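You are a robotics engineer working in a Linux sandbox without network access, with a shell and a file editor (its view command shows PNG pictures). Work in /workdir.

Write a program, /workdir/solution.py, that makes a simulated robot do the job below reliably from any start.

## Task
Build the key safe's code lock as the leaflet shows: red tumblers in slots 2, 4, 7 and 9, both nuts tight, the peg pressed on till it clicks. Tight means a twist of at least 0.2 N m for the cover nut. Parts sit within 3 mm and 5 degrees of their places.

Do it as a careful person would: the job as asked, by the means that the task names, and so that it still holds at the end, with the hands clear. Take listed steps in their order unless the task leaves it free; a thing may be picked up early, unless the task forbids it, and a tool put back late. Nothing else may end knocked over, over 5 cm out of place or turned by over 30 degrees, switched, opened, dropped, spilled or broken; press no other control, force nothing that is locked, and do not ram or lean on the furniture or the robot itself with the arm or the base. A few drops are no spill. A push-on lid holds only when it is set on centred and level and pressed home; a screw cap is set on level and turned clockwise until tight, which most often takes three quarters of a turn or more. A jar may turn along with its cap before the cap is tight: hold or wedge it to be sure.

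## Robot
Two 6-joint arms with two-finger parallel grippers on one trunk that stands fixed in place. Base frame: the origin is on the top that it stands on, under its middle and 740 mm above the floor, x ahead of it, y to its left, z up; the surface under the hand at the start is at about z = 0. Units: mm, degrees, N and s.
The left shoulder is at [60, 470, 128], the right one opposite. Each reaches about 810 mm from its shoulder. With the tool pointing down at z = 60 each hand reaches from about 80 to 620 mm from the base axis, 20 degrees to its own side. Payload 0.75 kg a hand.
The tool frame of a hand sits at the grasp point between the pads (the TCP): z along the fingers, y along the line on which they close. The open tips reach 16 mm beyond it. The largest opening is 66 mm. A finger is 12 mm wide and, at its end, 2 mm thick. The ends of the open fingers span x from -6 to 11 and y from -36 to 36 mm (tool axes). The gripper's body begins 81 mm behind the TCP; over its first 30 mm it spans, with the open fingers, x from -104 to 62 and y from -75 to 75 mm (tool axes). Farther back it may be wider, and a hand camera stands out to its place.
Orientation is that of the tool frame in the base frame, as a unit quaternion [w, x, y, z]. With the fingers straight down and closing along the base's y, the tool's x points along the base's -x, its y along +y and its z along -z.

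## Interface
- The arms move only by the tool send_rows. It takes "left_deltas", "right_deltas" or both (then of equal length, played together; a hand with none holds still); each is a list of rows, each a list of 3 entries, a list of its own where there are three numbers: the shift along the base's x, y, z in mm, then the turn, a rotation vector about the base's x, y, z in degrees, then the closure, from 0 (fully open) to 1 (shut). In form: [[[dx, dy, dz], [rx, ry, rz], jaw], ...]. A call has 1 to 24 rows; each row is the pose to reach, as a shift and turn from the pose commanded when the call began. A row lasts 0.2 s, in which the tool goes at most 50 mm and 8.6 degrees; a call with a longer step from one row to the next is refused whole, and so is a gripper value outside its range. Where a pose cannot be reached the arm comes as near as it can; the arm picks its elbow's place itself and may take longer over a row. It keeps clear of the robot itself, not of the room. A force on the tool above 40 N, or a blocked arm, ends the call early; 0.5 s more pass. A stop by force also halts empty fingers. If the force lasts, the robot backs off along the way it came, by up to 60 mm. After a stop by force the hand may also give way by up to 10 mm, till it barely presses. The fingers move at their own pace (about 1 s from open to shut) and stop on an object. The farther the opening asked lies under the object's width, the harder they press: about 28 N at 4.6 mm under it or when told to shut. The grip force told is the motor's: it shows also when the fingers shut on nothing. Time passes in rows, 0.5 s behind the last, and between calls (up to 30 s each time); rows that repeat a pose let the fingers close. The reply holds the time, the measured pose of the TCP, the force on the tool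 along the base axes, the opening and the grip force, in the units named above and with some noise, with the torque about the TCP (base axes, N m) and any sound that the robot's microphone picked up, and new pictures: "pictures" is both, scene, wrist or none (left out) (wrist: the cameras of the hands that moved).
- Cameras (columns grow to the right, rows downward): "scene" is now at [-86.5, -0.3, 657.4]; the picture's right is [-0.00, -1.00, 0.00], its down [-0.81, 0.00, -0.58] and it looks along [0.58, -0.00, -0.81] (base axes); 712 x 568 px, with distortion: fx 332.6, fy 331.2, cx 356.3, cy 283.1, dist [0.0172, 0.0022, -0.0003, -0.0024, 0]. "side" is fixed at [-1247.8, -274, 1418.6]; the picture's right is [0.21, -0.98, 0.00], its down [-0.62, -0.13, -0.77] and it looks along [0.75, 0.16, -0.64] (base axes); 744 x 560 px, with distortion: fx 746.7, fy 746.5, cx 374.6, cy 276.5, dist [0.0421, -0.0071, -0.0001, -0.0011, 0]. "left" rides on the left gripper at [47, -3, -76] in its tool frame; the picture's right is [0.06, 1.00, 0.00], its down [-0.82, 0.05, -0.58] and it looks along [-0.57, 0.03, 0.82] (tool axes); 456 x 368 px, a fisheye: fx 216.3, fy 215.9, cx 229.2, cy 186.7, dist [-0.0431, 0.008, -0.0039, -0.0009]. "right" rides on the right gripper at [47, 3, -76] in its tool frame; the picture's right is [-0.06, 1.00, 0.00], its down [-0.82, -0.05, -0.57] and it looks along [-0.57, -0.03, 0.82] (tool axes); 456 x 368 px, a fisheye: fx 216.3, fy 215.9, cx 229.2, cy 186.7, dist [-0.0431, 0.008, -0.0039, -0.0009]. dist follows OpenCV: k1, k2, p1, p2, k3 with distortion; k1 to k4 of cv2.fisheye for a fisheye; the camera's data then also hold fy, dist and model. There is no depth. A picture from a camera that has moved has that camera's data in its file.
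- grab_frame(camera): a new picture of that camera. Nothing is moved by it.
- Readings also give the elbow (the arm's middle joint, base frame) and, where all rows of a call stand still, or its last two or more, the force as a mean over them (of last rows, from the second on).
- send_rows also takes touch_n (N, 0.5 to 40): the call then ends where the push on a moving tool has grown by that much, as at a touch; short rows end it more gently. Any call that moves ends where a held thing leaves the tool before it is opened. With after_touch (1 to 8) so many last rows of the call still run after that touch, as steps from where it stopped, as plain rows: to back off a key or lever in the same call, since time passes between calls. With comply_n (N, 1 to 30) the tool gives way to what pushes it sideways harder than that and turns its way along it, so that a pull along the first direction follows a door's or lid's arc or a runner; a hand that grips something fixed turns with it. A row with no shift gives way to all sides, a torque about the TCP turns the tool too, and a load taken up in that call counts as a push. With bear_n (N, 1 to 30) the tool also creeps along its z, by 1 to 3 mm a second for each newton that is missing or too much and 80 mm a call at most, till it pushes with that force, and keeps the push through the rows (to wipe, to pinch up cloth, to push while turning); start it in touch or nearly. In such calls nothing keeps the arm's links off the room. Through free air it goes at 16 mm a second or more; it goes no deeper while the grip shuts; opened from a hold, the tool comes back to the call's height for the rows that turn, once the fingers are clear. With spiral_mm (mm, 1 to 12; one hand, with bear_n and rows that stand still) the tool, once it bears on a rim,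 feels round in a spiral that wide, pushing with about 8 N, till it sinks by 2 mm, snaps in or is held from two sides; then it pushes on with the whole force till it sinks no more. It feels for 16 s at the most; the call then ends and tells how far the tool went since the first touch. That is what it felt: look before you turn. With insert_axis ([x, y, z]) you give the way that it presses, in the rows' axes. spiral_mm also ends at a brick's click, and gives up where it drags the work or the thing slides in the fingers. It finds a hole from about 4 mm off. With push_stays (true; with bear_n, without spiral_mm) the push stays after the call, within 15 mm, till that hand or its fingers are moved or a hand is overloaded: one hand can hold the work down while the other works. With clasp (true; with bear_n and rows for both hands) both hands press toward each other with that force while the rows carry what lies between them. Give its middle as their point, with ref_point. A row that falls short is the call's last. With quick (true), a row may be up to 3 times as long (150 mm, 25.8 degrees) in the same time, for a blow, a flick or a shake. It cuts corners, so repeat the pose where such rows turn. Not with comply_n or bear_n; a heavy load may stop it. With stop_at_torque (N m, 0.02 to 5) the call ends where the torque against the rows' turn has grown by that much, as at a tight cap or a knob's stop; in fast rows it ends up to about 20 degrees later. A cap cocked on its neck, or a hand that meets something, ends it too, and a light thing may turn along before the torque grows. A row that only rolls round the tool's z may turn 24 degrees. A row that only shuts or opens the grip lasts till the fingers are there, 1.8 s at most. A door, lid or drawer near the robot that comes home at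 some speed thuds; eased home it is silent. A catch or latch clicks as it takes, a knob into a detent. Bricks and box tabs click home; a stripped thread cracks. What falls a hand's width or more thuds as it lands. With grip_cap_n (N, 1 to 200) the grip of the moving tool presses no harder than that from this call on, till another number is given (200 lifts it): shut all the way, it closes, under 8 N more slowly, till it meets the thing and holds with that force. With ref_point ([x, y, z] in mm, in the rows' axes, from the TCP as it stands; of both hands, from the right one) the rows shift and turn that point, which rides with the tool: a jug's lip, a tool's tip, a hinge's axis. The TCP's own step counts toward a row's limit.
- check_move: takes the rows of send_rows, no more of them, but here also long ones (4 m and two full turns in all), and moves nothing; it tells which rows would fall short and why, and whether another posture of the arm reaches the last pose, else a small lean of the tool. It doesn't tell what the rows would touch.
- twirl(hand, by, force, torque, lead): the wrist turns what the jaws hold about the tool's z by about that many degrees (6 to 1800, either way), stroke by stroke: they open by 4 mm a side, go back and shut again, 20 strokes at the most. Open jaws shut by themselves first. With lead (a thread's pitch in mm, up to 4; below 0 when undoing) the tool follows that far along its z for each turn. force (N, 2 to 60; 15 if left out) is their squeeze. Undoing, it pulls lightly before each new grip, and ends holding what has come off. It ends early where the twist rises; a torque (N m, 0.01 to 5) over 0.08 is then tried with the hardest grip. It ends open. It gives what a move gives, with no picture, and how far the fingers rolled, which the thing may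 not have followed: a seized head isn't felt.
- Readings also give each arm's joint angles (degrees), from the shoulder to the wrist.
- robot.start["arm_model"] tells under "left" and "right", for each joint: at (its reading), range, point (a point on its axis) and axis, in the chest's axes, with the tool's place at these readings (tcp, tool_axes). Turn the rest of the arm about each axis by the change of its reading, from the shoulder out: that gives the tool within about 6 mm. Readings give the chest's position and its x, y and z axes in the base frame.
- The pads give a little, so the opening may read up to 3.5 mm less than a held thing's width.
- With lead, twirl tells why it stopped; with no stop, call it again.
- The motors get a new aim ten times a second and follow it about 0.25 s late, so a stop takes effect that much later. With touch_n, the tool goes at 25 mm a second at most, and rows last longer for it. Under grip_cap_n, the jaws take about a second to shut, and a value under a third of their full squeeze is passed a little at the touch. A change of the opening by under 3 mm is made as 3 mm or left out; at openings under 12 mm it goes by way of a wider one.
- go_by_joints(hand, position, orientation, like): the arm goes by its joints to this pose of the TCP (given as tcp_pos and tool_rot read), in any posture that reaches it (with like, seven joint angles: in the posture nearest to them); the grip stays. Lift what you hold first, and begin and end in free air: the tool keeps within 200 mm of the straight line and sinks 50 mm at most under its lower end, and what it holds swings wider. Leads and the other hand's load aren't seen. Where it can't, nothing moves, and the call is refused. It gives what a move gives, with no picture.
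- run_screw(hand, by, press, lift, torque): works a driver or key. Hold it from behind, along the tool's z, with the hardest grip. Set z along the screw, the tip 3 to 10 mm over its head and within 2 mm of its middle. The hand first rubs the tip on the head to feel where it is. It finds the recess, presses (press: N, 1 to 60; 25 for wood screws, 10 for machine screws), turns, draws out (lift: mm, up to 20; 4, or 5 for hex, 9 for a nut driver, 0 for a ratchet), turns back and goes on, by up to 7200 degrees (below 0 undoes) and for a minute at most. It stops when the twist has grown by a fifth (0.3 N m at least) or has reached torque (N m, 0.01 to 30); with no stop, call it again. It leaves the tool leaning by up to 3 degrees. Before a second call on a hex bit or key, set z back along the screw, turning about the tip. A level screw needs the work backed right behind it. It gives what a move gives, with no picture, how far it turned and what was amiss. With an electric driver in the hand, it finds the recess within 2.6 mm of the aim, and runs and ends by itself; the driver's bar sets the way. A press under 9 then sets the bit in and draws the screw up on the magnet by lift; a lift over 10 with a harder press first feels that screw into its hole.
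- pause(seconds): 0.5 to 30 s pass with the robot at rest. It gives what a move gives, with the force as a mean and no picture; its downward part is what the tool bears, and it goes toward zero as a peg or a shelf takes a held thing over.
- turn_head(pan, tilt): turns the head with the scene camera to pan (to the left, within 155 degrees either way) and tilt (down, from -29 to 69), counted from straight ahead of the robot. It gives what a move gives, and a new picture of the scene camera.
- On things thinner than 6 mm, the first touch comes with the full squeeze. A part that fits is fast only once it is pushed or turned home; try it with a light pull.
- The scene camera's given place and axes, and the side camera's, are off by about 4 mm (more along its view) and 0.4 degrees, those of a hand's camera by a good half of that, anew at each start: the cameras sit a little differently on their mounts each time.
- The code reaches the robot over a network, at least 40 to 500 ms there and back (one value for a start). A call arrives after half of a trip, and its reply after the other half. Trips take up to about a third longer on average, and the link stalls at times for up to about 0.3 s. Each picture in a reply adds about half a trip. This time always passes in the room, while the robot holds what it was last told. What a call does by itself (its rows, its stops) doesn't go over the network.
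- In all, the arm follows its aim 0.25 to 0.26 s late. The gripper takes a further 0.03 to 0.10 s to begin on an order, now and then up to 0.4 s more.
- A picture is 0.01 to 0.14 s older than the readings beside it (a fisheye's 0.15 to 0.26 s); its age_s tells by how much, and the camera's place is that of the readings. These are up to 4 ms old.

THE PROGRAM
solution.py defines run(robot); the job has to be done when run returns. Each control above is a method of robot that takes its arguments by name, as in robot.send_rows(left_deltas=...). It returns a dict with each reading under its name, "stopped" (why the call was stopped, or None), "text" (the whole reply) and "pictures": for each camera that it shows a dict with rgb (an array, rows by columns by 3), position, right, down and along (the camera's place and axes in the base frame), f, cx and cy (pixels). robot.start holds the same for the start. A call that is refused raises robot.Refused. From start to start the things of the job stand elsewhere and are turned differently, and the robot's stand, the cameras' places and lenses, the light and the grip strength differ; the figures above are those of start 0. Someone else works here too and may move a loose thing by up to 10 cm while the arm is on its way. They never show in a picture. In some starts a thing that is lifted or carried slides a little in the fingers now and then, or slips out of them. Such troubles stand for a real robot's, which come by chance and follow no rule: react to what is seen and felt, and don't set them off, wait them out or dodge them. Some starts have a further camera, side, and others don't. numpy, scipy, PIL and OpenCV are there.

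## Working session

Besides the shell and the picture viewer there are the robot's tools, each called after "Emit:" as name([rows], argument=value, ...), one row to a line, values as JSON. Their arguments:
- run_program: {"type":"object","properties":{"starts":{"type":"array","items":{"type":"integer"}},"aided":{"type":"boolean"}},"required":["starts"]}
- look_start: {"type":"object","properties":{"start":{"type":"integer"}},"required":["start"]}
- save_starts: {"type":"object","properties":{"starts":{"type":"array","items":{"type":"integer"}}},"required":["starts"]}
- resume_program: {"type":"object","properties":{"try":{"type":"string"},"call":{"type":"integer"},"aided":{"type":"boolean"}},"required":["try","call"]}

Start 0 reads:
clock: 0.0
left_tcp_pos: [313.1, 163.3, 231.0]
left_tool_rot: [-0.007, 0.003, 1.0, 0.008]
left_contact_force: [0.0, 0.4, 0.6]
left_moment: [0.04, 0.05, 0.01]
left_opening: 65.9
left_gripper_force: 0.0
left_joint angles: [50.5, 8.3, 0.0, 79.0, 0.0, 94.0, 50.1]
left_elbow: [125.2, 391.0, 415.9]
right_tcp_pos: [330.2, -120.7, 230.1]
right_tool_rot: [-0.007, -0.004, 1.0, -0.009]
right_contact_force: [0.3, -0.2, 0.5]
right_moment: [0.0, 0.0, -0.02]
right_opening: 65.9
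right_gripper_force: 0.0
right_joint angles: [52.3, 17.7, 0.0, 65.8, 0.1, 97.8, 51.7]
right_elbow: [151.0, -352.9, 396.0]
chest position: [-0.0, -0.0, 128.1]
chest axes: [[1.0, 0.0, 0.0], [0.0, 1.0, 0.0], [0.0, 0.0, 1.0]]
head pan, tilt: [-0.2, 54.4]
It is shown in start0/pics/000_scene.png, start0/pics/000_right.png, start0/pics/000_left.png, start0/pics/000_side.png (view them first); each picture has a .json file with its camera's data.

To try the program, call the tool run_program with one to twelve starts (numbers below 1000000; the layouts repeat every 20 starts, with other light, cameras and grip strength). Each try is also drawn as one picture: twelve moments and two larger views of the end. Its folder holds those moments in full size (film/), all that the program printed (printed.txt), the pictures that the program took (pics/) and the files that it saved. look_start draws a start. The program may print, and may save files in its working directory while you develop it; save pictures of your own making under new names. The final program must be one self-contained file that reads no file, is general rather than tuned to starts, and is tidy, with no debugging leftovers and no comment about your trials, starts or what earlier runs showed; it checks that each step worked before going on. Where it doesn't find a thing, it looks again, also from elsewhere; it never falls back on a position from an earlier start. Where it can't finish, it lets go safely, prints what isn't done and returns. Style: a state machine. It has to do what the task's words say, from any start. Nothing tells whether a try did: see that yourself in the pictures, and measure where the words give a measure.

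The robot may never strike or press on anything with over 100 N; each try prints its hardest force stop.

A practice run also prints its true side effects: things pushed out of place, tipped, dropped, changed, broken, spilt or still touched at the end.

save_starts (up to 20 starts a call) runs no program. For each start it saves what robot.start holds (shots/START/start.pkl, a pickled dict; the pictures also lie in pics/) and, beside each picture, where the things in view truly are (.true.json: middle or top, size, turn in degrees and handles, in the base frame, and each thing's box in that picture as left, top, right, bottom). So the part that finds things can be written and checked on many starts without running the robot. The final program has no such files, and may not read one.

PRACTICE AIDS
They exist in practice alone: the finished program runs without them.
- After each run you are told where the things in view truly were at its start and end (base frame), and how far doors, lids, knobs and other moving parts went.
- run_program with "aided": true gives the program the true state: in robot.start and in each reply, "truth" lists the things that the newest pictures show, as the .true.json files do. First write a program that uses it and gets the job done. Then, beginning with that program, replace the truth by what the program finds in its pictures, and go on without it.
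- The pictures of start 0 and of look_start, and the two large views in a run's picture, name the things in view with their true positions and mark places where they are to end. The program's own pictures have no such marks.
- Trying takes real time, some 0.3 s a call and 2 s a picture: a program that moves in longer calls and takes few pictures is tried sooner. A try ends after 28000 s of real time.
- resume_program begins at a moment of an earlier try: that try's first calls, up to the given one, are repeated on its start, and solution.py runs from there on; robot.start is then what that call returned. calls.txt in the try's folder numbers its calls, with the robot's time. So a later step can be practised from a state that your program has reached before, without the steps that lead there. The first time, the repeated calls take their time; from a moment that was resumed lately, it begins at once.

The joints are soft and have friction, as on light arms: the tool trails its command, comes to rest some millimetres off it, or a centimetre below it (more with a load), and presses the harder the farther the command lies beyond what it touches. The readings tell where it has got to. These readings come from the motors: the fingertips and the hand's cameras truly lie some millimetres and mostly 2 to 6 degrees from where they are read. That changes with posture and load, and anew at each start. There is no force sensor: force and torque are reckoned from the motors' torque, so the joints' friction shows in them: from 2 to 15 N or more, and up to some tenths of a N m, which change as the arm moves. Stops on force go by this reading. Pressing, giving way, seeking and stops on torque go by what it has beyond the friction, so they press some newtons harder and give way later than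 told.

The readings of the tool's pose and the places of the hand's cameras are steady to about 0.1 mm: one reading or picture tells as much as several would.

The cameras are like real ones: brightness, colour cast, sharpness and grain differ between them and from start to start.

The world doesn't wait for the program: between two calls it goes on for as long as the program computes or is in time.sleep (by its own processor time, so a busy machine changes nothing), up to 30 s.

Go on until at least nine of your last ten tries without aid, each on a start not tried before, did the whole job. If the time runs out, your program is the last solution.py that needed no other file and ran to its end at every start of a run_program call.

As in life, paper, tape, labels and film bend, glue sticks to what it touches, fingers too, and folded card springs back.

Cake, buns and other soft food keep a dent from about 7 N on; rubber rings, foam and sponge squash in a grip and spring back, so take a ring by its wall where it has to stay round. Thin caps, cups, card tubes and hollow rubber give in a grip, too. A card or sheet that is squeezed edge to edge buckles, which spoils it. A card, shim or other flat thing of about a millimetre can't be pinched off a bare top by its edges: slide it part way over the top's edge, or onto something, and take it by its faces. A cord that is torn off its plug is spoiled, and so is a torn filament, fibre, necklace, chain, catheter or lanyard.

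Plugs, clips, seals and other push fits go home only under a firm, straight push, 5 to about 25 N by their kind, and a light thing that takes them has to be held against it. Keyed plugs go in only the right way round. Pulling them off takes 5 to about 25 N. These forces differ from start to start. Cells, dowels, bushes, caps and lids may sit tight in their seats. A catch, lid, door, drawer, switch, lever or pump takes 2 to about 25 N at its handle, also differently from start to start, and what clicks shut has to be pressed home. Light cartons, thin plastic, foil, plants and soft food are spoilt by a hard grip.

```bash
cd /workdir; ls -laR . | head -50; cat start0/pics/*.json; nproc; free -g; python3 -c "import cv2, scipy, numpy; print(cv2.__version__, scipy.__version__, numpy.__version__)"
```

```text
.:
total 16
drwxr-xr-x  4 agent agent 4096 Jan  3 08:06 .
drwxr-xr-x 22 root  root  4096 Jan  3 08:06 ..
drwxr-xr-x  2 agent agent 4096 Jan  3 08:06 pics
drwxr-xr-x  3 agent agent 4096 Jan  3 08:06 start0

./pics:
total 8
drwxr-xr-x 2 agent agent 4096 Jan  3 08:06 .
drwxr-xr-x 4 agent agent 4096 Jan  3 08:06 ..

./start0:
total 12
drwxr-xr-x 3 agent agent 4096 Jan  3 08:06 .
drwxr-xr-x 4 agent agent 4096 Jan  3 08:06 ..
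drwxr-xr-x 2 agent agent 4096 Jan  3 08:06 pics

./start0/pics:
total 1568
drwxr-xr-x 2 agent agent   4096 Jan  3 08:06 .
drwxr-xr-x 3 agent agent   4096 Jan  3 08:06 ..
-rw-r--r-- 1 agent agent    272 Jan  1  1970 000_left.json
-rw-r--r-- 1 agent agent 221200 Jan  1  1970 000_left.png
-rw-r--r-- 1 agent agent    273 Jan  1  1970 000_right.json
-rw-r--r-- 1 agent agent 265612 Jan  1  1970 000_right.png
-rw-r--r-- 1 agent agent    270 Jan  1  1970 000_scene.json
-rw-r--r-- 1 agent agent 492101 Jan  1  1970 000_scene.png
-rw-r--r-- 1 agent agent    277 Jan  1  1970 000_side.json
-rw-r--r-- 1 agent agent 589964 Jan  1  1970 000_side.png
{"position": [267.0, 159.0, 308.2], "right": [-0.0553, 0.9983, 0.0162], "down": [0.8244, 0.0366, 0.5647], "along": [0.5632, 0.0445, -0.8251], "f": 216.3, "cx": 229.2, "cy": 186.7, "fy": 215.9, "dist": [-0.0431, 0.008, -0.0039, -0.0009], "model": "fisheye", "age_s": 0.183}{"position": [282.7, -117.5, 306.1], "right": [0.0498, 0.9985, -0.019], "down": [0.8249, -0.0304, 0.5644], "along": [0.563, -0.0437, -0.8252], "f": 216.3, "cx": 229.2, "cy": 186.7, "fy": 215.9, "dist": [-0.0431, 0.008, -0.0039, -0.0009], "model": "fisheye", "age_s": 0.248}{"position": [-86.5, -0.3, 657.4], "right": [-0.004, -1.0, 0.0], "down": [-0.8128, 0.0033, -0.5825], "along": [0.5825, -0.0023, -0.8128], "f": 332.6, "cx": 356.3, "cy": 283.1, "fy": 331.2, "dist": [0.0172, 0.0022, -0.0003, -0.0024, 0], "model": "radial", "age_s": 0.086}{"position": [-1247.8, -274.0, 1418.6], "right": [0.2086, -0.978, 0.0], "down": [-0.6222, -0.1327, -0.7716], "along": [0.7546, 0.161, -0.6362], "f": 746.7, "cx": 374.6, "cy": 276.5, "fy": 746.5, "dist": [0.0421, -0.0071, -0.0001, -0.0011, 0], "model": "radial", "age_s": 0.097}2
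               total        used        free      shared  buff/cache   available
Mem:               3           0           3           0           0           3
Swap:              0           0           0
4.12.0 1.16.1 2.3.5
```

View /workdir/start0/pics/000_scene.png

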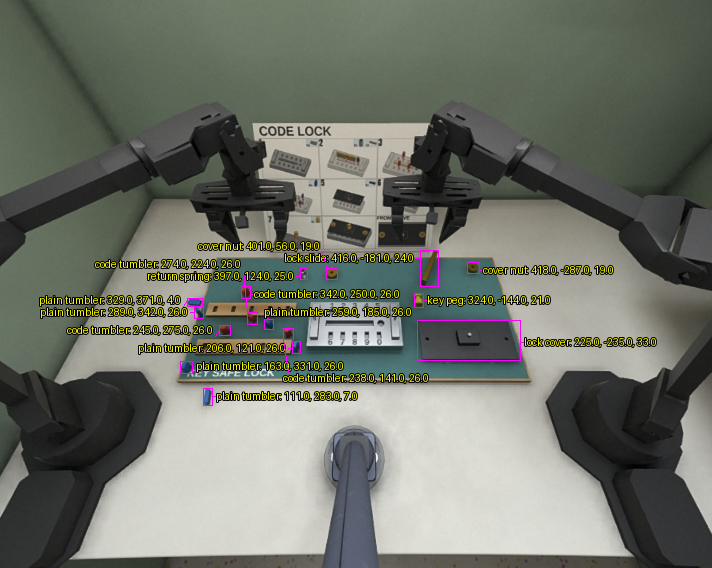

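View /workdir/start0/pics/000_right.png

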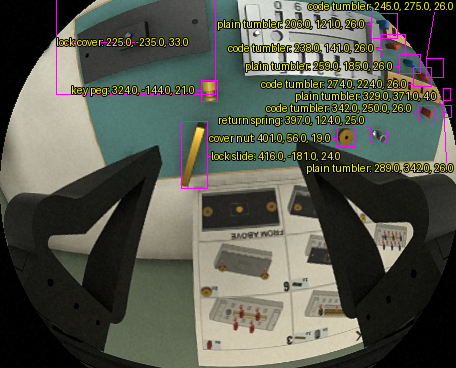

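View /workdir/start0/pics/000_left.png

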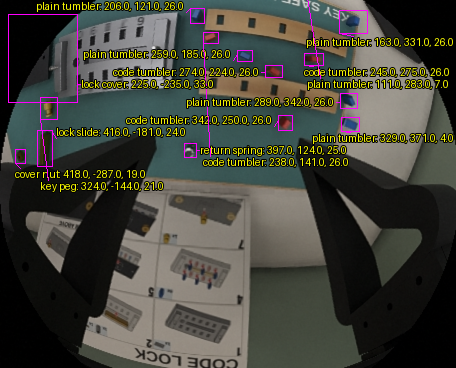

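View /workdir/start0/pics/000_side.png

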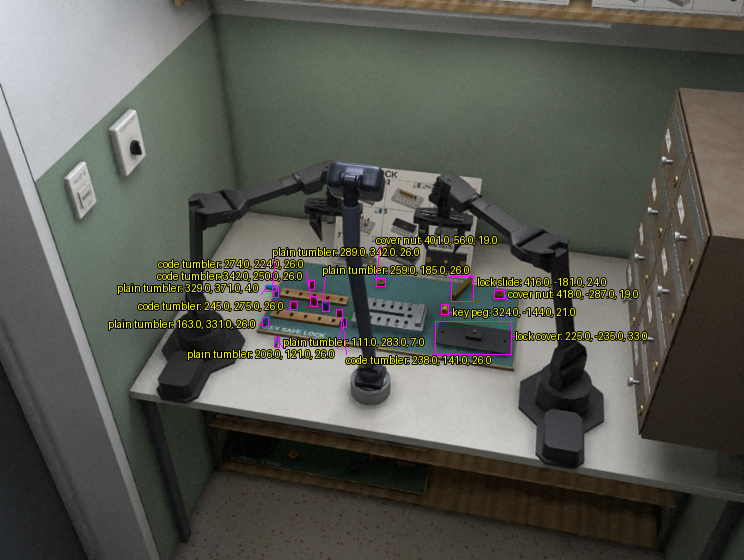

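Emit:
save_starts(starts=[0,1,2,3,4,5,6,7,8,9,10,11,12,13,14,15,16,17,18,19])

```text
shots/0: start.pkl, pics/000_scene.true.json, pics/000_right.true.json, pics/000_left.true.json, pics/000_side.true.json
shots/1: start.pkl, pics/000_scene.true.json, pics/000_right.true.json, pics/000_left.true.json
shots/2: start.pkl, pics/000_scene.true.json, pics/000_right.true.json, pics/000_left.true.json
shots/3: start.pkl, pics/000_scene.true.json, pics/000_right.true.json, pics/000_left.true.json, pics/000_side.true.json
shots/4: start.pkl, pics/000_scene.true.json, pics/000_right.true.json, pics/000_left.true.json, pics/000_side.true.json
shots/5: start.pkl, pics/000_scene.true.json, pics/000_right.true.json, pics/000_left.true.json
shots/6: start.pkl, pics/000_scene.true.json, pics/000_right.true.json, pics/000_left.true.json, pics/000_side.true.json
shots/7: start.pkl, pics/000_scene.true.json, pics/000_right.true.json, pics/000_left.true.json, pics/000_side.true.json
shots/8: start.pkl, pics/000_scene.true.json, pics/000_right.true.json, pics/000_left.true.json, pics/000_side.true.json
shots/9: start.pkl, pics/000_scene.true.json, pics/000_right.true.json, pics/000_left.true.json
shots/10: start.pkl, pics/000_scene.true.json, pics/000_right.true.json, pics/000_left.true.json, pics/000_side.true.json
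shots/11: start.pkl, pics/000_scene.true.json, pics/000_right.true.json, pics/000_left.true.json, pics/000_side.true.json
shots/12: start.pkl, pics/000_scene.true.json, pics/000_right.true.json, pics/000_left.true.json, pics/000_side.true.json
shots/13: start.pkl, pics/000_scene.true.json, pics/000_right.true.json, pics/000_left.true.json, pics/000_side.true.json
shots/14: start.pkl, pics/000_scene.true.json, pics/000_right.true.json, pics/000_left.true.json, pics/000_side.true.json
shots/15: start.pkl, pics/000_scene.true.json, pics/000_right.true.json, pics/000_left.true.json, pics/000_side.true.json
shots/16: start.pkl, pics/000_scene.true.json, pics/000_right.true.json, pics/000_left.true.json
shots/17: start.pkl, pics/000_scene.true.json, pics/000_right.true.json, pics/000_left.true.json, pics/000_side.true.json
shots/18: start.pkl, pics/000_scene.true.json, pics/000_right.true.json, pics/000_left.true.json
shots/19: start.pkl, pics/000_scene.true.json, pics/000_right.true.json, pics/000_left.true.json
```

```bash
cd /workdir; ls -la shots/0 shots/0/pics; cat shots/0/pics/000_scene.true.json; python3 -c "
import pickle
d=pickle.load(open('shots/0/start.pkl','rb'))
for k,v in d.items():
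    if k=='pictures':
        for c,p in v.items():
            print(c,{kk:(vv.shape if hasattr(vv,'shape') else vv) for kk,vv in p.items()})
    else: print(k,':',v)
"
```

```text
shots/0:
total 3408
drwxr-xr-x  3 agent agent    4096 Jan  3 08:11 .
drwxr-xr-x 22 agent agent    4096 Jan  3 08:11 ..
drwxr-xr-x  2 agent agent    4096 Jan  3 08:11 pics
-rw-r--r--  1 agent agent 3475545 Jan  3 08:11 start.pkl

shots/0/pics:
total 1568
drwxr-xr-x 2 agent agent   4096 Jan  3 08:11 .
drwxr-xr-x 3 agent agent   4096 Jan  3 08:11 ..
-rw-r--r-- 1 agent agent    272 Jan  1  1970 000_left.json
-rw-r--r-- 1 agent agent 207248 Jan  1  1970 000_left.png
-rw-r--r-- 1 agent agent   2643 Jan  1  1970 000_left.true.json
-rw-r--r-- 1 agent agent    273 Jan  1  1970 000_right.json
-rw-r--r-- 1 agent agent 261438 Jan  1  1970 000_right.png
-rw-r--r-- 1 agent agent   2596 Jan  1  1970 000_right.true.json
-rw-r--r-- 1 agent agent    270 Jan  1  1970 000_scene.json
-rw-r--r-- 1 agent agent 487440 Jan  1  1970 000_scene.png
-rw-r--r-- 1 agent agent   2698 Jan  1  1970 000_scene.true.json
-rw-r--r-- 1 agent agent    277 Jan  1  1970 000_side.json
-rw-r--r-- 1 agent agent 601806 Jan  1  1970 000_side.png
-rw-r--r-- 1 agent agent   2669 Jan  1  1970 000_side.true.json
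{"time_s": 0.0, "things": [{"name": "lock slide", "centre": [416.0, -181.0, 24.0], "size": [100.0, 12.0, 24.0], "yaw": -24.0, "tilt": 0, "foot_top_z": [12.0, 36.0], "box": [420, 250, 438, 286]}, {"name": "return spring", "centre": [397.0, 124.0, 25.0], "size": [14.0, 14.0, 26.0], "yaw": 28.0, "tilt": 0, "foot_top_z": [12.0, 38.0], "box": [300, 268, 307, 279]}, {"name": "plain tumbler", "centre": [329.0, 371.0, 4.0], "size": [8.0, 14.0, 28.0], "yaw": 177.0, "tilt": 90, "foot_top_z": [0.0, 8.0], "box": [187, 298, 202, 306]}, {"name": "code tumbler", "centre": [342.0, 250.0, 26.0], "size": [8.0, 14.0, 28.0], "yaw": 65.0, "tilt": 0, "foot_top_z": [12.0, 40.0], "box": [241, 286, 250, 298]}, {"name": "plain tumbler", "centre": [163.0, 331.0, 26.0], "size": [8.0, 14.0, 28.0], "yaw": -99.0, "tilt": 0, "foot_top_z": [12.0, 40.0], "box": [180, 361, 192, 373]}, {"name": "code tumbler", "centre": [245.0, 275.0, 26.0], "size": [8.0, 14.0, 28.0], "yaw": -170.0, "tilt": 0, "foot_top_z": [12.0, 40.0], "box": [219, 325, 230, 335]}, {"name": "plain tumbler", "centre": [259.0, 185.0, 26.0], "size": [8.0, 14.0, 28.0], "yaw": -20.0, "tilt": 0, "foot_top_z": [12.0, 40.0], "box": [264, 319, 273, 329]}, {"name": "plain tumbler", "centre": [206.0, 121.0, 26.0], "size": [8.0, 14.0, 28.0], "yaw": -105.0, "tilt": 0, "foot_top_z": [12.0, 40.0], "box": [292, 341, 300, 353]}, {"name": "code tumbler", "centre": [274.0, 224.0, 26.0], "size": [8.0, 14.0, 28.0], "yaw": 156.0, "tilt": 0, "foot_top_z": [12.0, 40.0], "box": [247, 312, 257, 324]}, {"name": "plain tumbler", "centre": [111.0, 283.0, 7.0], "size": [8.0, 14.0, 28.0], "yaw": 96.0, "tilt": 90, "foot_top_z": [0.0, 14.0], "box": [203, 388, 212, 405]}, {"name": "code tumbler", "centre": [238.0, 141.0, 26.0], "size": [8.0, 14.0, 28.0], "yaw": -153.0, "tilt":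 0, "foot_top_z": [12.0, 40.0], "box": [283, 328, 293, 339]}, {"name": "plain tumbler", "centre": [289.0, 342.0, 26.0], "size": [8.0, 14.0, 28.0], "yaw": 131.0, "tilt": 0, "foot_top_z": [12.0, 40.0], "box": [194, 306, 203, 318]}, {"name": "lock cover", "centre": [225.0, -235.0, 33.0], "size": [196.0, 90.0, 26.0], "yaw": -90.0, "tilt": 0, "foot_top_z": [20.0, 46.0], "box": [417, 320, 520, 360]}, {"name": "cover nut", "centre": [401.0, 56.0, 19.0], "size": [26.0, 26.0, 13.0], "yaw": -105.0, "tilt": 0, "foot_top_z": [12.0, 25.0], "box": [326, 268, 337, 279]}, {"name": "cover nut", "centre": [418.0, -287.0, 19.0], "size": [26.0, 26.0, 13.0], "yaw": 5.0, "tilt": 0, "foot_top_z": [12.0, 25.0], "box": [467, 262, 479, 273]}, {"name": "key peg", "centre": [324.0, -144.0, 21.0], "size": [18.0, 18.0, 26.0], "yaw": -3.0, "tilt": 94, "foot_top_z": [11.0, 31.0], "box": [414, 293, 423, 307]}]}stopped : None
text : clock: 0.0
left_tcp_pos: [313.1, 163.3, 231.0]
left_tool_rot: [-0.007, 0.003, 1.0, 0.008]
left_contact_force: [0.0, 0.4, 0.6]
left_moment: [0.04, 0.05, 0.01]
left_opening: 65.9
left_gripper_force: 0.0
left_joint angles: [50.5, 8.3, 0.0, 79.0, 0.0, 94.0, 50.1]
left_elbow: [125.2, 391.0, 415.9]
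right_tcp_pos: [330.2, -120.7, 230.1]
right_tool_rot: [-0.007, -0.004, 1.0, -0.009]
right_contact_force: [0.3, -0.2, 0.5]
right_moment: [0.0, 0.0, -0.02]
right_opening: 65.9
right_gripper_force: 0.0
right_joint angles: [52.3, 17.7, 0.0, 65.8, 0.1, 97.8, 51.7]
right_elbow: [151.0, -352.9, 396.0]
chest position: [-0.0, -0.0, 128.1]
chest axes: [[1.0, 0.0, 0.0], [0.0, 1.0, 0.0], [0.0, 0.0, 1.0]]
head pan, tilt: [-0.2, 54.4]
clock : 0.0
left_tcp_pos : [313.1, 163.3, 231.0]
left_tool_rot : [-0.007, 0.003, 1.0, 0.008]
left_contact_force : [0.0, 0.4, 0.6]
left_moment : [0.04, 0.05, 0.01]
left_opening : 65.9
left_gripper_force : 0.0
left_joint angles : [50.5, 8.3, 0.0, 79.0, 0.0, 94.0, 50.1]
left_elbow : [125.2, 391.0, 415.9]
right_tcp_pos : [330.2, -120.7, 230.1]
right_tool_rot : [-0.007, -0.004, 1.0, -0.009]
right_contact_force : [0.3, -0.2, 0.5]
right_moment : [0.0, 0.0, -0.02]
right_opening : 65.9
right_gripper_force : 0.0
right_joint angles : [52.3, 17.7, 0.0, 65.8, 0.1, 97.8, 51.7]
right_elbow : [151.0, -352.9, 396.0]
chest position : [-0.0, -0.0, 128.1]
chest axes : [[1.0, 0.0, 0.0], [0.0, 1.0, 0.0], [0.0, 0.0, 1.0]]
head pan, tilt : [-0.2, 54.4]
scene {'position': (3,), 'right': (3,), 'down': (3,), 'along': (3,), 'f': 332.6, 'cx': 356.3, 'cy': 283.1, 'fy': 331.2, 'dist': (5,), 'model': 'radial', 'age_s': 0.086, 'rgb': (568, 712, 3)}
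right {'position': (3,), 'right': (3,), 'down': (3,), 'along': (3,), 'f': 216.3, 'cx': 229.2, 'cy': 186.7, 'fy': 215.9, 'dist': (4,), 'model': 'fisheye', 'age_s': 0.248, 'rgb': (368, 456, 3)}
left {'position': (3,), 'right': (3,), 'down': (3,), 'along': (3,), 'f': 216.3, 'cx': 229.2, 'cy': 186.7, 'fy': 215.9, 'dist': (4,), 'model': 'fisheye', 'age_s': 0.183, 'rgb': (368, 456, 3)}
side {'position': (3,), 'right': (3,), 'down': (3,), 'along': (3,), 'f': 746.7, 'cx': 374.6, 'cy': 276.5, 'fy': 746.5, 'dist': (5,), 'model': 'radial', 'age_s': 0.097, 'rgb': (560, 744, 3)}
arm_model : {'left': {'at': [50.45, 8.3, 0.0, 78.97, 0.03, 93.97, 50.09], 'range': [[-175.0, 175.0], [-104.0, 70.0], [0.0, 0.0], [2.0, 178.0], [-175.0, 175.0], [-105.0, 126.0], [-175.0, 175.0]], 'point': [[60.0, 470.0, -48.0], [60.0, 470.0, 0.0], [60.0, 470.0, 0.0], [125.1, 391.2, 288.3], [252.3, 237.1, 297.8], [315.9, 160.1, 302.6], [314.4, 161.8, 197.9]], 'axis': [[0.0, 0.0, -1.0], [0.7711, 0.6367, 0.0], [0.0, 0.0, 0.0], [0.7711, 0.6367, 0.0], [-0.636, 0.7702, -0.0477], [0.7711, 0.6367, -0.0004], [0.0141, -0.0164, 0.9998]], 'slides': [False, False, False, False, False, False, False], 'tcp': [313.1, 163.3, 102.9], 'tool_axes': [[-0.9999, 0.0054, 0.0134], [0.0057, 0.9999, 0.0163], [-0.0133, 0.0164, -0.9998]]}, 'right': {'at': [52.27, 17.71, 0.0, 65.77, 0.06, 97.81, 51.73], 'range': [[-175.0, 175.0], [-104.0, 70.0], [0.0, 0.0], [2.0, 178.0], [-175.0, 175.0], [-105.0, 126.0], [-175.0, 175.0]], 'point': [[60.0, -470.0, -48.0], [60.0, -470.0, 0.0], [60.0, -470.0, 0.0], [150.6, -352.9, 267.7], [272.2, -195.8, 290.4], [333.0, -117.2, 301.8], [331.4, -119.0, 197.0]], 'axis': [[0.0, 0.0, 1.0], [-0.7909, 0.6119, 0.0], [0.0, 0.0, 0.0], [-0.7909, 0.6119, 0.0], [0.608, 0.7858, 0.1135], [-0.791, 0.6118, 0.0011], [-0.0147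, -0.0172, -0.9997]], 'slides': [False, False, False, False, False, False, False], 'tcp': [330.1, -120.6, 102.1], 'tool_axes': [[-0.9999, -0.0086, 0.014], [-0.0088, 0.9998, -0.0171], [-0.0139, -0.0172, -0.9998]]}}
```

```bash
cd /workdir; mkdir -p tmp; python3 -c "
import json
for s in range(20):
    d=json.load(open(f'shots/{s}/pics/000_scene.true.json'))
    c=json.load(open(f'shots/{s}/pics/000_scene.json'))
    print('== start',s,c['position'],c['f'],c['along'])
    for t in d['things']:
        print('   ',t['name'].ljust(15),t['centre'],t['size'],t['yaw'],t['tilt'],t['foot_top_z'], {k:v for k,v in t.items() if k not in ('name','centre','size','yaw','tilt','foot_top_z','box')})
" > tmp/truth.txt; head -140 tmp/truth.txt
python3 -c "
import cv2
im=cv2.imread('shots/0/pics/000_scene.png')
c=im[110:420,160:550]
cv2.imwrite('tmp/a.png',cv2.resize(c,None,fx=4,fy=4,interpolation=cv2.INTER_CUBIC))
"
```

```text
== start 0 [-86.5, -0.3, 657.4] 332.6 [0.5825, -0.0023, -0.8128]
    lock slide      [416.0, -181.0, 24.0] [100.0, 12.0, 24.0] -24.0 0 [12.0, 36.0] {}
    return spring   [397.0, 124.0, 25.0] [14.0, 14.0, 26.0] 28.0 0 [12.0, 38.0] {}
    plain tumbler   [329.0, 371.0, 4.0] [8.0, 14.0, 28.0] 177.0 90 [0.0, 8.0] {}
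    code tumbler    [342.0, 250.0, 26.0] [8.0, 14.0, 28.0] 65.0 0 [12.0, 40.0] {}
    plain tumbler   [163.0, 331.0, 26.0] [8.0, 14.0, 28.0] -99.0 0 [12.0, 40.0] {}
    code tumbler    [245.0, 275.0, 26.0] [8.0, 14.0, 28.0] -170.0 0 [12.0, 40.0] {}
    plain tumbler   [259.0, 185.0, 26.0] [8.0, 14.0, 28.0] -20.0 0 [12.0, 40.0] {}
    plain tumbler   [206.0, 121.0, 26.0] [8.0, 14.0, 28.0] -105.0 0 [12.0, 40.0] {}
    code tumbler    [274.0, 224.0, 26.0] [8.0, 14.0, 28.0] 156.0 0 [12.0, 40.0] {}
    plain tumbler   [111.0, 283.0, 7.0] [8.0, 14.0, 28.0] 96.0 90 [0.0, 14.0] {}
    code tumbler    [238.0, 141.0, 26.0] [8.0, 14.0, 28.0] -153.0 0 [12.0, 40.0] {}
    plain tumbler   [289.0, 342.0, 26.0] [8.0, 14.0, 28.0] 131.0 0 [12.0, 40.0] {}
    lock cover      [225.0, -235.0, 33.0] [196.0, 90.0, 26.0] -90.0 0 [20.0, 46.0] {}
    cover nut       [401.0, 56.0, 19.0] [26.0, 26.0, 13.0] -105.0 0 [12.0, 25.0] {}
    cover nut       [418.0, -287.0, 19.0] [26.0, 26.0, 13.0] 5.0 0 [12.0, 25.0] {}
    key peg         [324.0, -144.0, 21.0] [18.0, 18.0, 26.0] -3.0 94 [11.0, 31.0] {}
== start 1 [-85.9, 11.9, 659.3] 291.2 [0.5963, 0.0963, -0.797]
    lock slide      [382.0, 150.0, 24.0] [100.0, 12.0, 24.0] 126.0 0 [12.0, 36.0] {}
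    return spring   [340.0, -45.0, 25.0] [14.0, 14.0, 26.0] 21.0 0 [12.0, 38.0] {}
    plain tumbler   [288.0, 382.0, 4.0] [8.0, 14.0, 28.0] -82.0 90 [0.0, 8.0] {}
    code tumbler    [423.0, 257.0, 26.0] [8.0, 14.0, 28.0] 51.0 0 [12.0, 40.0] {}
    plain tumbler   [199.0, 375.0, 4.0] [8.0, 14.0, 28.0] -9.0 90 [0.0, 8.0] {}
    code tumbler    [111.0, 170.0, 14.0] [8.0, 14.0, 28.0] -52.0 0 [0.0, 28.0] {}
    plain tumbler   [270.0, 272.0, 26.0] [8.0, 14.0, 28.0] 91.0 0 [12.0, 40.0] {}
    plain tumbler   [153.0, 255.0, 26.0] [8.0, 14.0, 28.0] -63.0 0 [12.0, 40.0] {}
    code tumbler    [348.0, 341.0, 26.0] [8.0, 14.0, 28.0] -142.0 0 [12.0, 40.0] {}
    plain tumbler   [146.0, 85.0, 26.0] [8.0, 14.0, 28.0] -72.0 0 [12.0, 40.0] {}
    code tumbler    [124.0, 1.0, 7.0] [8.0, 14.0, 28.0] 80.0 90 [0.0, 14.0] {}
    plain tumbler   [264.0, 303.0, 26.0] [8.0, 14.0, 28.0] -88.0 0 [12.0, 40.0] {}
    lock cover      [225.0, -235.0, 33.0] [196.0, 90.0, 26.0] -90.0 0 [20.0, 46.0] {}
    cover nut       [351.0, 72.0, 19.0] [26.0, 26.0, 13.0] 105.0 0 [12.0, 25.0] {}
    cover nut       [314.0, -276.0, 19.0] [26.0, 26.0, 13.0] -16.0 0 [12.0, 25.0] {}
    key peg         [362.0, -267.0, 21.0] [18.0, 18.0, 26.0] 1.0 94 [11.0, 31.0] {}
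== start 2 [-94.1, 3.8, 649.3] 292.9 [0.4838, 0.0278, -0.8748]
    lock slide      [441.0, -54.0, 24.0] [100.0, 12.0, 24.0] 72.0 0 [12.0, 36.0] {}
    return spring   [373.0, 162.0, 25.0] [14.0, 14.0, 26.0] -113.0 0 [12.0, 38.0] {}
    plain tumbler   [259.0, 267.0, 26.0] [8.0, 14.0, 28.0] -180.0 0 [12.0, 40.0] {}
    code tumbler    [397.0, 239.0, 26.0] [8.0, 14.0, 28.0] -178.0 0 [12.0, 40.0] {}
    plain tumbler   [191.0, 344.0, 26.0] [8.0, 14.0, 28.0] 134.0 0 [12.0, 40.0] {}
    code tumbler    [142.0, 125.0, 26.0] [8.0, 14.0, 28.0] 51.0 0 [12.0, 40.0] {}
    plain tumbler   [324.0, 152.0, 26.0] [8.0, 14.0, 28.0] -85.0 0 [12.0, 40.0] {}
    plain tumbler   [173.0, 13.0, 26.0] [8.0, 14.0, 28.0] -75.0 0 [12.0, 40.0] {}
    code tumbler    [360.0, 227.0, 26.0] [8.0, 14.0, 28.0] 21.0 0 [12.0, 40.0] {}
    plain tumbler   [202.0, 119.0, 26.0] [8.0, 14.0, 28.0] -4.0 0 [12.0, 40.0] {}
    code tumbler    [162.0, 272.0, 26.0] [8.0, 14.0, 28.0] -51.0 0 [12.0, 40.0] {}
    plain tumbler   [348.0, 273.0, 26.0] [8.0, 14.0, 28.0] 68.0 0 [12.0, 40.0] {}
    lock cover      [225.0, -235.0, 33.0] [196.0, 90.0, 26.0] -90.0 0 [20.0, 46.0] {}
    cover nut       [336.0, 39.0, 19.0] [26.0, 26.0, 13.0] 106.0 0 [12.0, 25.0] {}
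    cover nut       [390.0, -272.0, 19.0] [26.0, 26.0, 13.0] -97.0 0 [12.0, 25.0] {}
    key peg         [303.0, -125.0, 21.0] [18.0, 18.0, 26.0] 2.0 94 [11.0, 31.0] {}
== start 3 [-93.3, 1.6, 650.0] 280.9 [0.4929, 0.0115, -0.87]
    lock slide      [427.0, -22.0, 24.0] [100.0, 12.0, 24.0] 51.0 0 [12.0, 36.0] {}
    return spring   [393.0, -197.0, 25.0] [14.0, 14.0, 26.0] -128.0 0 [12.0, 38.0] {}
    plain tumbler   [341.0, 297.0, 26.0] [8.0, 14.0, 28.0] 152.0 0 [12.0, 40.0] {}
    code tumbler    [403.0, 380.0, 4.0] [8.0, 14.0, 28.0] 7.0 90 [0.0, 8.0] {}
    plain tumbler   [145.0, -62.0, 26.0] [8.0, 14.0, 28.0] -93.0 0 [12.0, 40.0] {}
    code tumbler    [169.0, 179.0, 26.0] [8.0, 14.0, 28.0] 41.0 0 [12.0, 40.0] {}
    plain tumbler   [323.0, 358.0, 14.0] [8.0, 14.0, 28.0] 13.0 0 [0.0, 28.0] {}
    plain tumbler   [122.0, 218.0, 4.0] [8.0, 14.0, 28.0] -103.0 90 [0.0, 8.0] {}
    code tumbler    [250.0, 216.0, 26.0] [8.0, 14.0, 28.0] 58.0 0 [12.0, 40.0] {}
    plain tumbler   [115.0, 14.0, 14.0] [8.0, 14.0, 28.0] 159.0 0 [0.0, 28.0] {}
    code tumbler    [154.0, 258.0, 26.0] [8.0, 14.0, 28.0] 19.0 0 [12.0, 40.0] {}
    plain tumbler   [252.0, 183.0, 26.0] [8.0, 14.0, 28.0] -159.0 0 [12.0, 40.0] {}
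    lock cover      [225.0, -235.0, 33.0] [196.0, 90.0, 26.0] -90.0 0 [20.0, 46.0] {}
    cover nut       [410.0, -125.0, 19.0] [26.0, 26.0, 13.0] -117.0 0 [12.0, 25.0] {}
    cover nut       [381.0, -304.0, 19.0] [26.0, 26.0, 13.0] 13.0 0 [12.0, 25.0] {}
    key peg         [329.0, -360.0, 13.0] [18.0, 18.0, 26.0] -103.0 180 [0.0, 26.0] {}
== start 4 [-95.7, 2.5, 647.6] 334.8 [0.4624, 0.0178, -0.8865]
    lock slide      [298.0, -10.0, 24.0] [100.0, 12.0, 24.0] -95.0 0 [12.0, 36.0] {}
    return spring   [358.0, -178.0, 25.0] [14.0, 14.0, 26.0] -21.0 0 [12.0, 38.0] {}
    plain tumbler   [297.0, 308.0, 26.0] [8.0, 14.0, 28.0] -54.0 0 [12.0, 40.0] {}
    code tumbler    [217.0, 154.0, 26.0] [8.0, 14.0, 28.0] 136.0 0 [12.0, 40.0] {}
    plain tumbler   [77.0, 31.0, 14.0] [8.0, 14.0, 28.0] 20.0 0 [0.0, 28.0] {}
    code tumbler    [93.0, 197.0, 26.0] [8.0, 14.0, 28.0] 117.0 0 [12.0, 40.0] {}
    plain tumbler   [354.0, 258.0, 26.0] [8.0, 14.0, 28.0] 24.0 0 [12.0, 40.0] {}
    plain tumbler   [100.0, 162.0, 26.0] [8.0, 14.0, 28.0] 143.0 0 [12.0, 40.0] {}
    code tumbler    [300.0, 276.0, 26.0] [8.0, 14.0, 28.0] 13.0 0 [12.0, 40.0] {}
    plain tumbler   [81.0, 103.0, 14.0] [8.0, 14.0, 28.0] 171.0 0 [0.0, 28.0] {}
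    code tumbler    [131.0, 96.0, 26.0] [8.0, 14.0, 28.0] 143.0 0 [12.0, 40.0] {}
    plain tumbler   [274.0, 221.0, 26.0] [8.0, 14.0, 28.0] -85.0 0 [12.0, 40.0] {}
    lock cover      [175.0, -235.0, 33.0] [196.0, 90.0, 26.0] -90.0 0 [20.0, 46.0] {}
    cover nut       [338.0, -8.0, 19.0] [26.0, 26.0, 13.0] 29.0 0 [12.0, 25.0] {}
    cover nut       [253.0, -339.0, 19.0] [26.0, 26.0, 13.0] 29.0 0 [12.0, 25.0] {}
    key peg         [348.0, -225.0, 21.0] [18.0, 18.0, 26.0] -57.0 94 [11.0, 31.0] {}
== start 5 [-93.4, 4.4, 649.9] 358.9 [0.4913, 0.0324, -0.8704]
    lock slide      [382.0, -124.0, 24.0] [100.0, 12.0, 24.0] -4.0 0 [12.0, 36.0] {}
    return spring   [401.0, 156.0, 25.0] [14.0, 14.0, 26.0] 91.0 0 [12.0, 38.0] {}
    plain tumbler   [271.0, 306.0, 26.0] [8.0, 14.0, 28.0] -7.0 0 [12.0, 40.0] {}
    code tumbler    [266.0, 265.0, 26.0] [8.0, 14.0, 28.0] 175.0 0 [12.0, 40.0] {}
    plain tumbler   [179.0, -15.0, 26.0] [8.0, 14.0, 28.0] 89.0 0 [12.0, 40.0] {}
    code tumbler    [242.0, 120.0, 26.0] [8.0, 14.0, 28.0] 120.0 0 [12.0, 40.0] {}
    plain tumbler   [340.0, 341.0, 26.0] [8.0, 14.0, 28.0] 51.0 0 [12.0, 40.0] {}
    plain tumbler   [126.0, 209.0, 14.0] [8.0, 14.0, 28.0] 169.0 0 [0.0, 28.0] {}
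    code tumbler    [324.0, 178.0, 26.0] [8.0, 14.0, 28.0] 89.0 0 [12.0, 40.0] {}
    plain tumbler   [112.0, 97.0, 7.0] [8.0, 14.0, 28.0] -102.0 90 [0.0, 14.0] {}
    code tumbler    [182.0, 347.0, 26.0] [8.0, 14.0, 28.0] -53.0 0 [12.0, 40.0] {}
    plain tumbler   [327.0, 133.0, 26.0] [8.0, 14.0, 28.0] 118.0 0 [12.0, 40.0] {}
    lock cover      [225.0, -235.0, 33.0] [196.0, 90.0, 26.0] -90.0 0 [20.0, 46.0] {}
    cover nut       [409.0, -204.0, 19.0] [26.0, 26.0, 13.0] -154.0 0 [12.0, 25.0] {}
    cover nut       [353.0, -337.0, 19.0] [26.0, 26.0, 13.0] -121.0 0 [12.0, 25.0] {}
    key peg         [403.0, -331.0, 21.0] [18.0, 18.0, 26.0] -118.0 94 [11.0, 31.0] {}
== start 6 [-90.9, 2.6, 652.4] 333.4 [0.5239, 0.0192, -0.8516]
    lock slide      [425.0, 142.0, 24.0] [100.0, 12.0, 24.0] 66.0 0 [12.0, 36.0] {}
    return spring   [348.0, 45.0, 25.0] [14.0, 14.0, 26.0] -141.0 0 [12.0, 38.0] {}
    plain tumbler   [293.0, 369.0, 4.0] [8.0, 14.0, 28.0] 56.0 90 [0.0, 8.0] {}
    code tumbler    [254.0, 294.0, 26.0] [8.0, 14.0, 28.0] -113.0 0 [12.0, 40.0] {}
    plain tumbler   [128.0, 198.0, 14.0] [8.0, 14.0, 28.0] -72.0 0 [0.0, 28.0] {}
    code tumbler    [121.0, 346.0, 4.0] [8.0, 14.0, 28.0] 82.0 90 [0.0, 8.0] {}
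    plain tumbler   [327.0, 11.0, 26.0] [8.0, 14.0, 28.0] -24.0 0 [12.0, 40.0] {}
    plain tumbler   [233.0, 207.0, 26.0] [8.0, 14.0, 28.0] -148.0 0 [12.0, 40.0] {}
    code tumbler    [341.0, 247.0, 26.0] [8.0, 14.0, 28.0] 84.0 0 [12.0, 40.0] {}
    plain tumbler   [144.0, 14.0, 26.0] [8.0, 14.0, 28.0] 11.0 0 [12.0, 40.0] {}
    code tumbler    [146.0, 234.0, 26.0] [8.0, 14.0, 28.0] -127.0 0 [12.0, 40.0] {}
    plain tumbler   [370.0, 241.0, 26.0] [8.0, 14.0, 28.0] -100.0 0 [12.0, 40.0] {}
    lock cover      [225.0, -235.0, 33.0] [196.0, 90.0, 26.0] -90.0 0 [20.0, 46.0] {}
    cover nut       [421.0, -83.0, 19.0] [26.0, 26.0, 13.0] 53.0 0 [12.0, 25.0] {}
    cover nut       [347.0, -336.0, 19.0] [26.0, 26.0, 13.0] 121.0 0 [12.0, 25.0] {}
    key peg         [409.0, -222.0, 21.0] [18.0, 18.0, 26.0] 45.0 94 [11.0, 31.0] {}
== start 7 [-85.6, 5.1, 658.7] 281.5 [0.5959, 0.0407, -0.8021]
    lock slide      [469.0, -2.0, 24.0] [100.0, 12.0, 24.0] -175.0 0 [12.0, 36.0] {}
    return spring   [474.0, 127.0, 25.0] [14.0, 14.0, 26.0] -170.0 0 [12.0, 38.0] {}
    plain tumbler   [373.0, 360.0, 14.0] [8.0, 14.0, 28.0] -105.0 0 [0.0, 28.0] {}
    code tumbler    [307.0, 320.0, 26.0] [8.0, 14.0, 28.0] -23.0 0 [12.0, 40.0] {}
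    plain tumbler   [171.0, -57.0, 14.0] [8.0, 14.0, 28.0] 50.0 0 [0.0, 28.0] {}
    code tumbler    [174.0, 155.0, 14.0] [8.0, 14.0, 28.0] -174.0 0 [0.0, 28.0] {}
    plain tumbler   [443.0, 303.0, 26.0] [8.0, 14.0, 28.0] -31.0 0 [12.0, 40.0] {}
    plain tumbler   [164.0, 249.0, 14.0] [8.0, 14.0, 28.0] -102.0 0 [0.0, 28.0] {}
    code tumbler    [378.0, 109.0, 26.0] [8.0, 14.0, 28.0] -64.0 0 [12.0, 40.0] {}
    plain tumbler   [283.0, 247.0, 26.0] [8.0, 14.0, 28.0] 168.0 0 [12.0, 40.0] {}
    code tumbler    [228.0, 131.0, 26.0] [8.0, 14.0, 28.0] 57.0 0 [12.0, 40.0] {}
    plain tumbler   [423.0, 241.0, 26.0] [8.0, 14.0, 28.0] -47.0 0 [12.0, 40.0] {}
    lock cover      [275.0, -235.0, 33.0] [196.0, 90.0, 26.0] -90.0 0 [20.0, 46.0] {}
    cover nut       [441.0, -93.0, 19.0] [26.0, 26.0, 13.0] 101.0 0 [12.0, 25.0] {}
    cover nut       [473.0, -316.0, 19.0] [26.0, 26.0, 13.0] 97.0 0 [12.0, 25.0] {}
    key peg         [418.0, -325.0, 21.0] [18.0, 18.0, 26.0] -174.0 94 [9.0, 32.0] {}
== start 8 [-88.3, 10.5, 656.2] 309.0 [0.5626, 0.0828, -0.8226]
    lock slide      [359.0, 209.0, 24.0] [100.0, 12.0, 24.0] -139.0 0 [12.0, 36.0] {}
    return spring   [409.0, -56.0, 25.0] [14.0, 14.0, 26.0] 144.0 0 [12.0, 38.0] {}
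    plain tumbler   [396.0, 273.0, 26.0] [8.0, 14.0, 28.0] 23.0 0 [12.0, 40.0] {}
```

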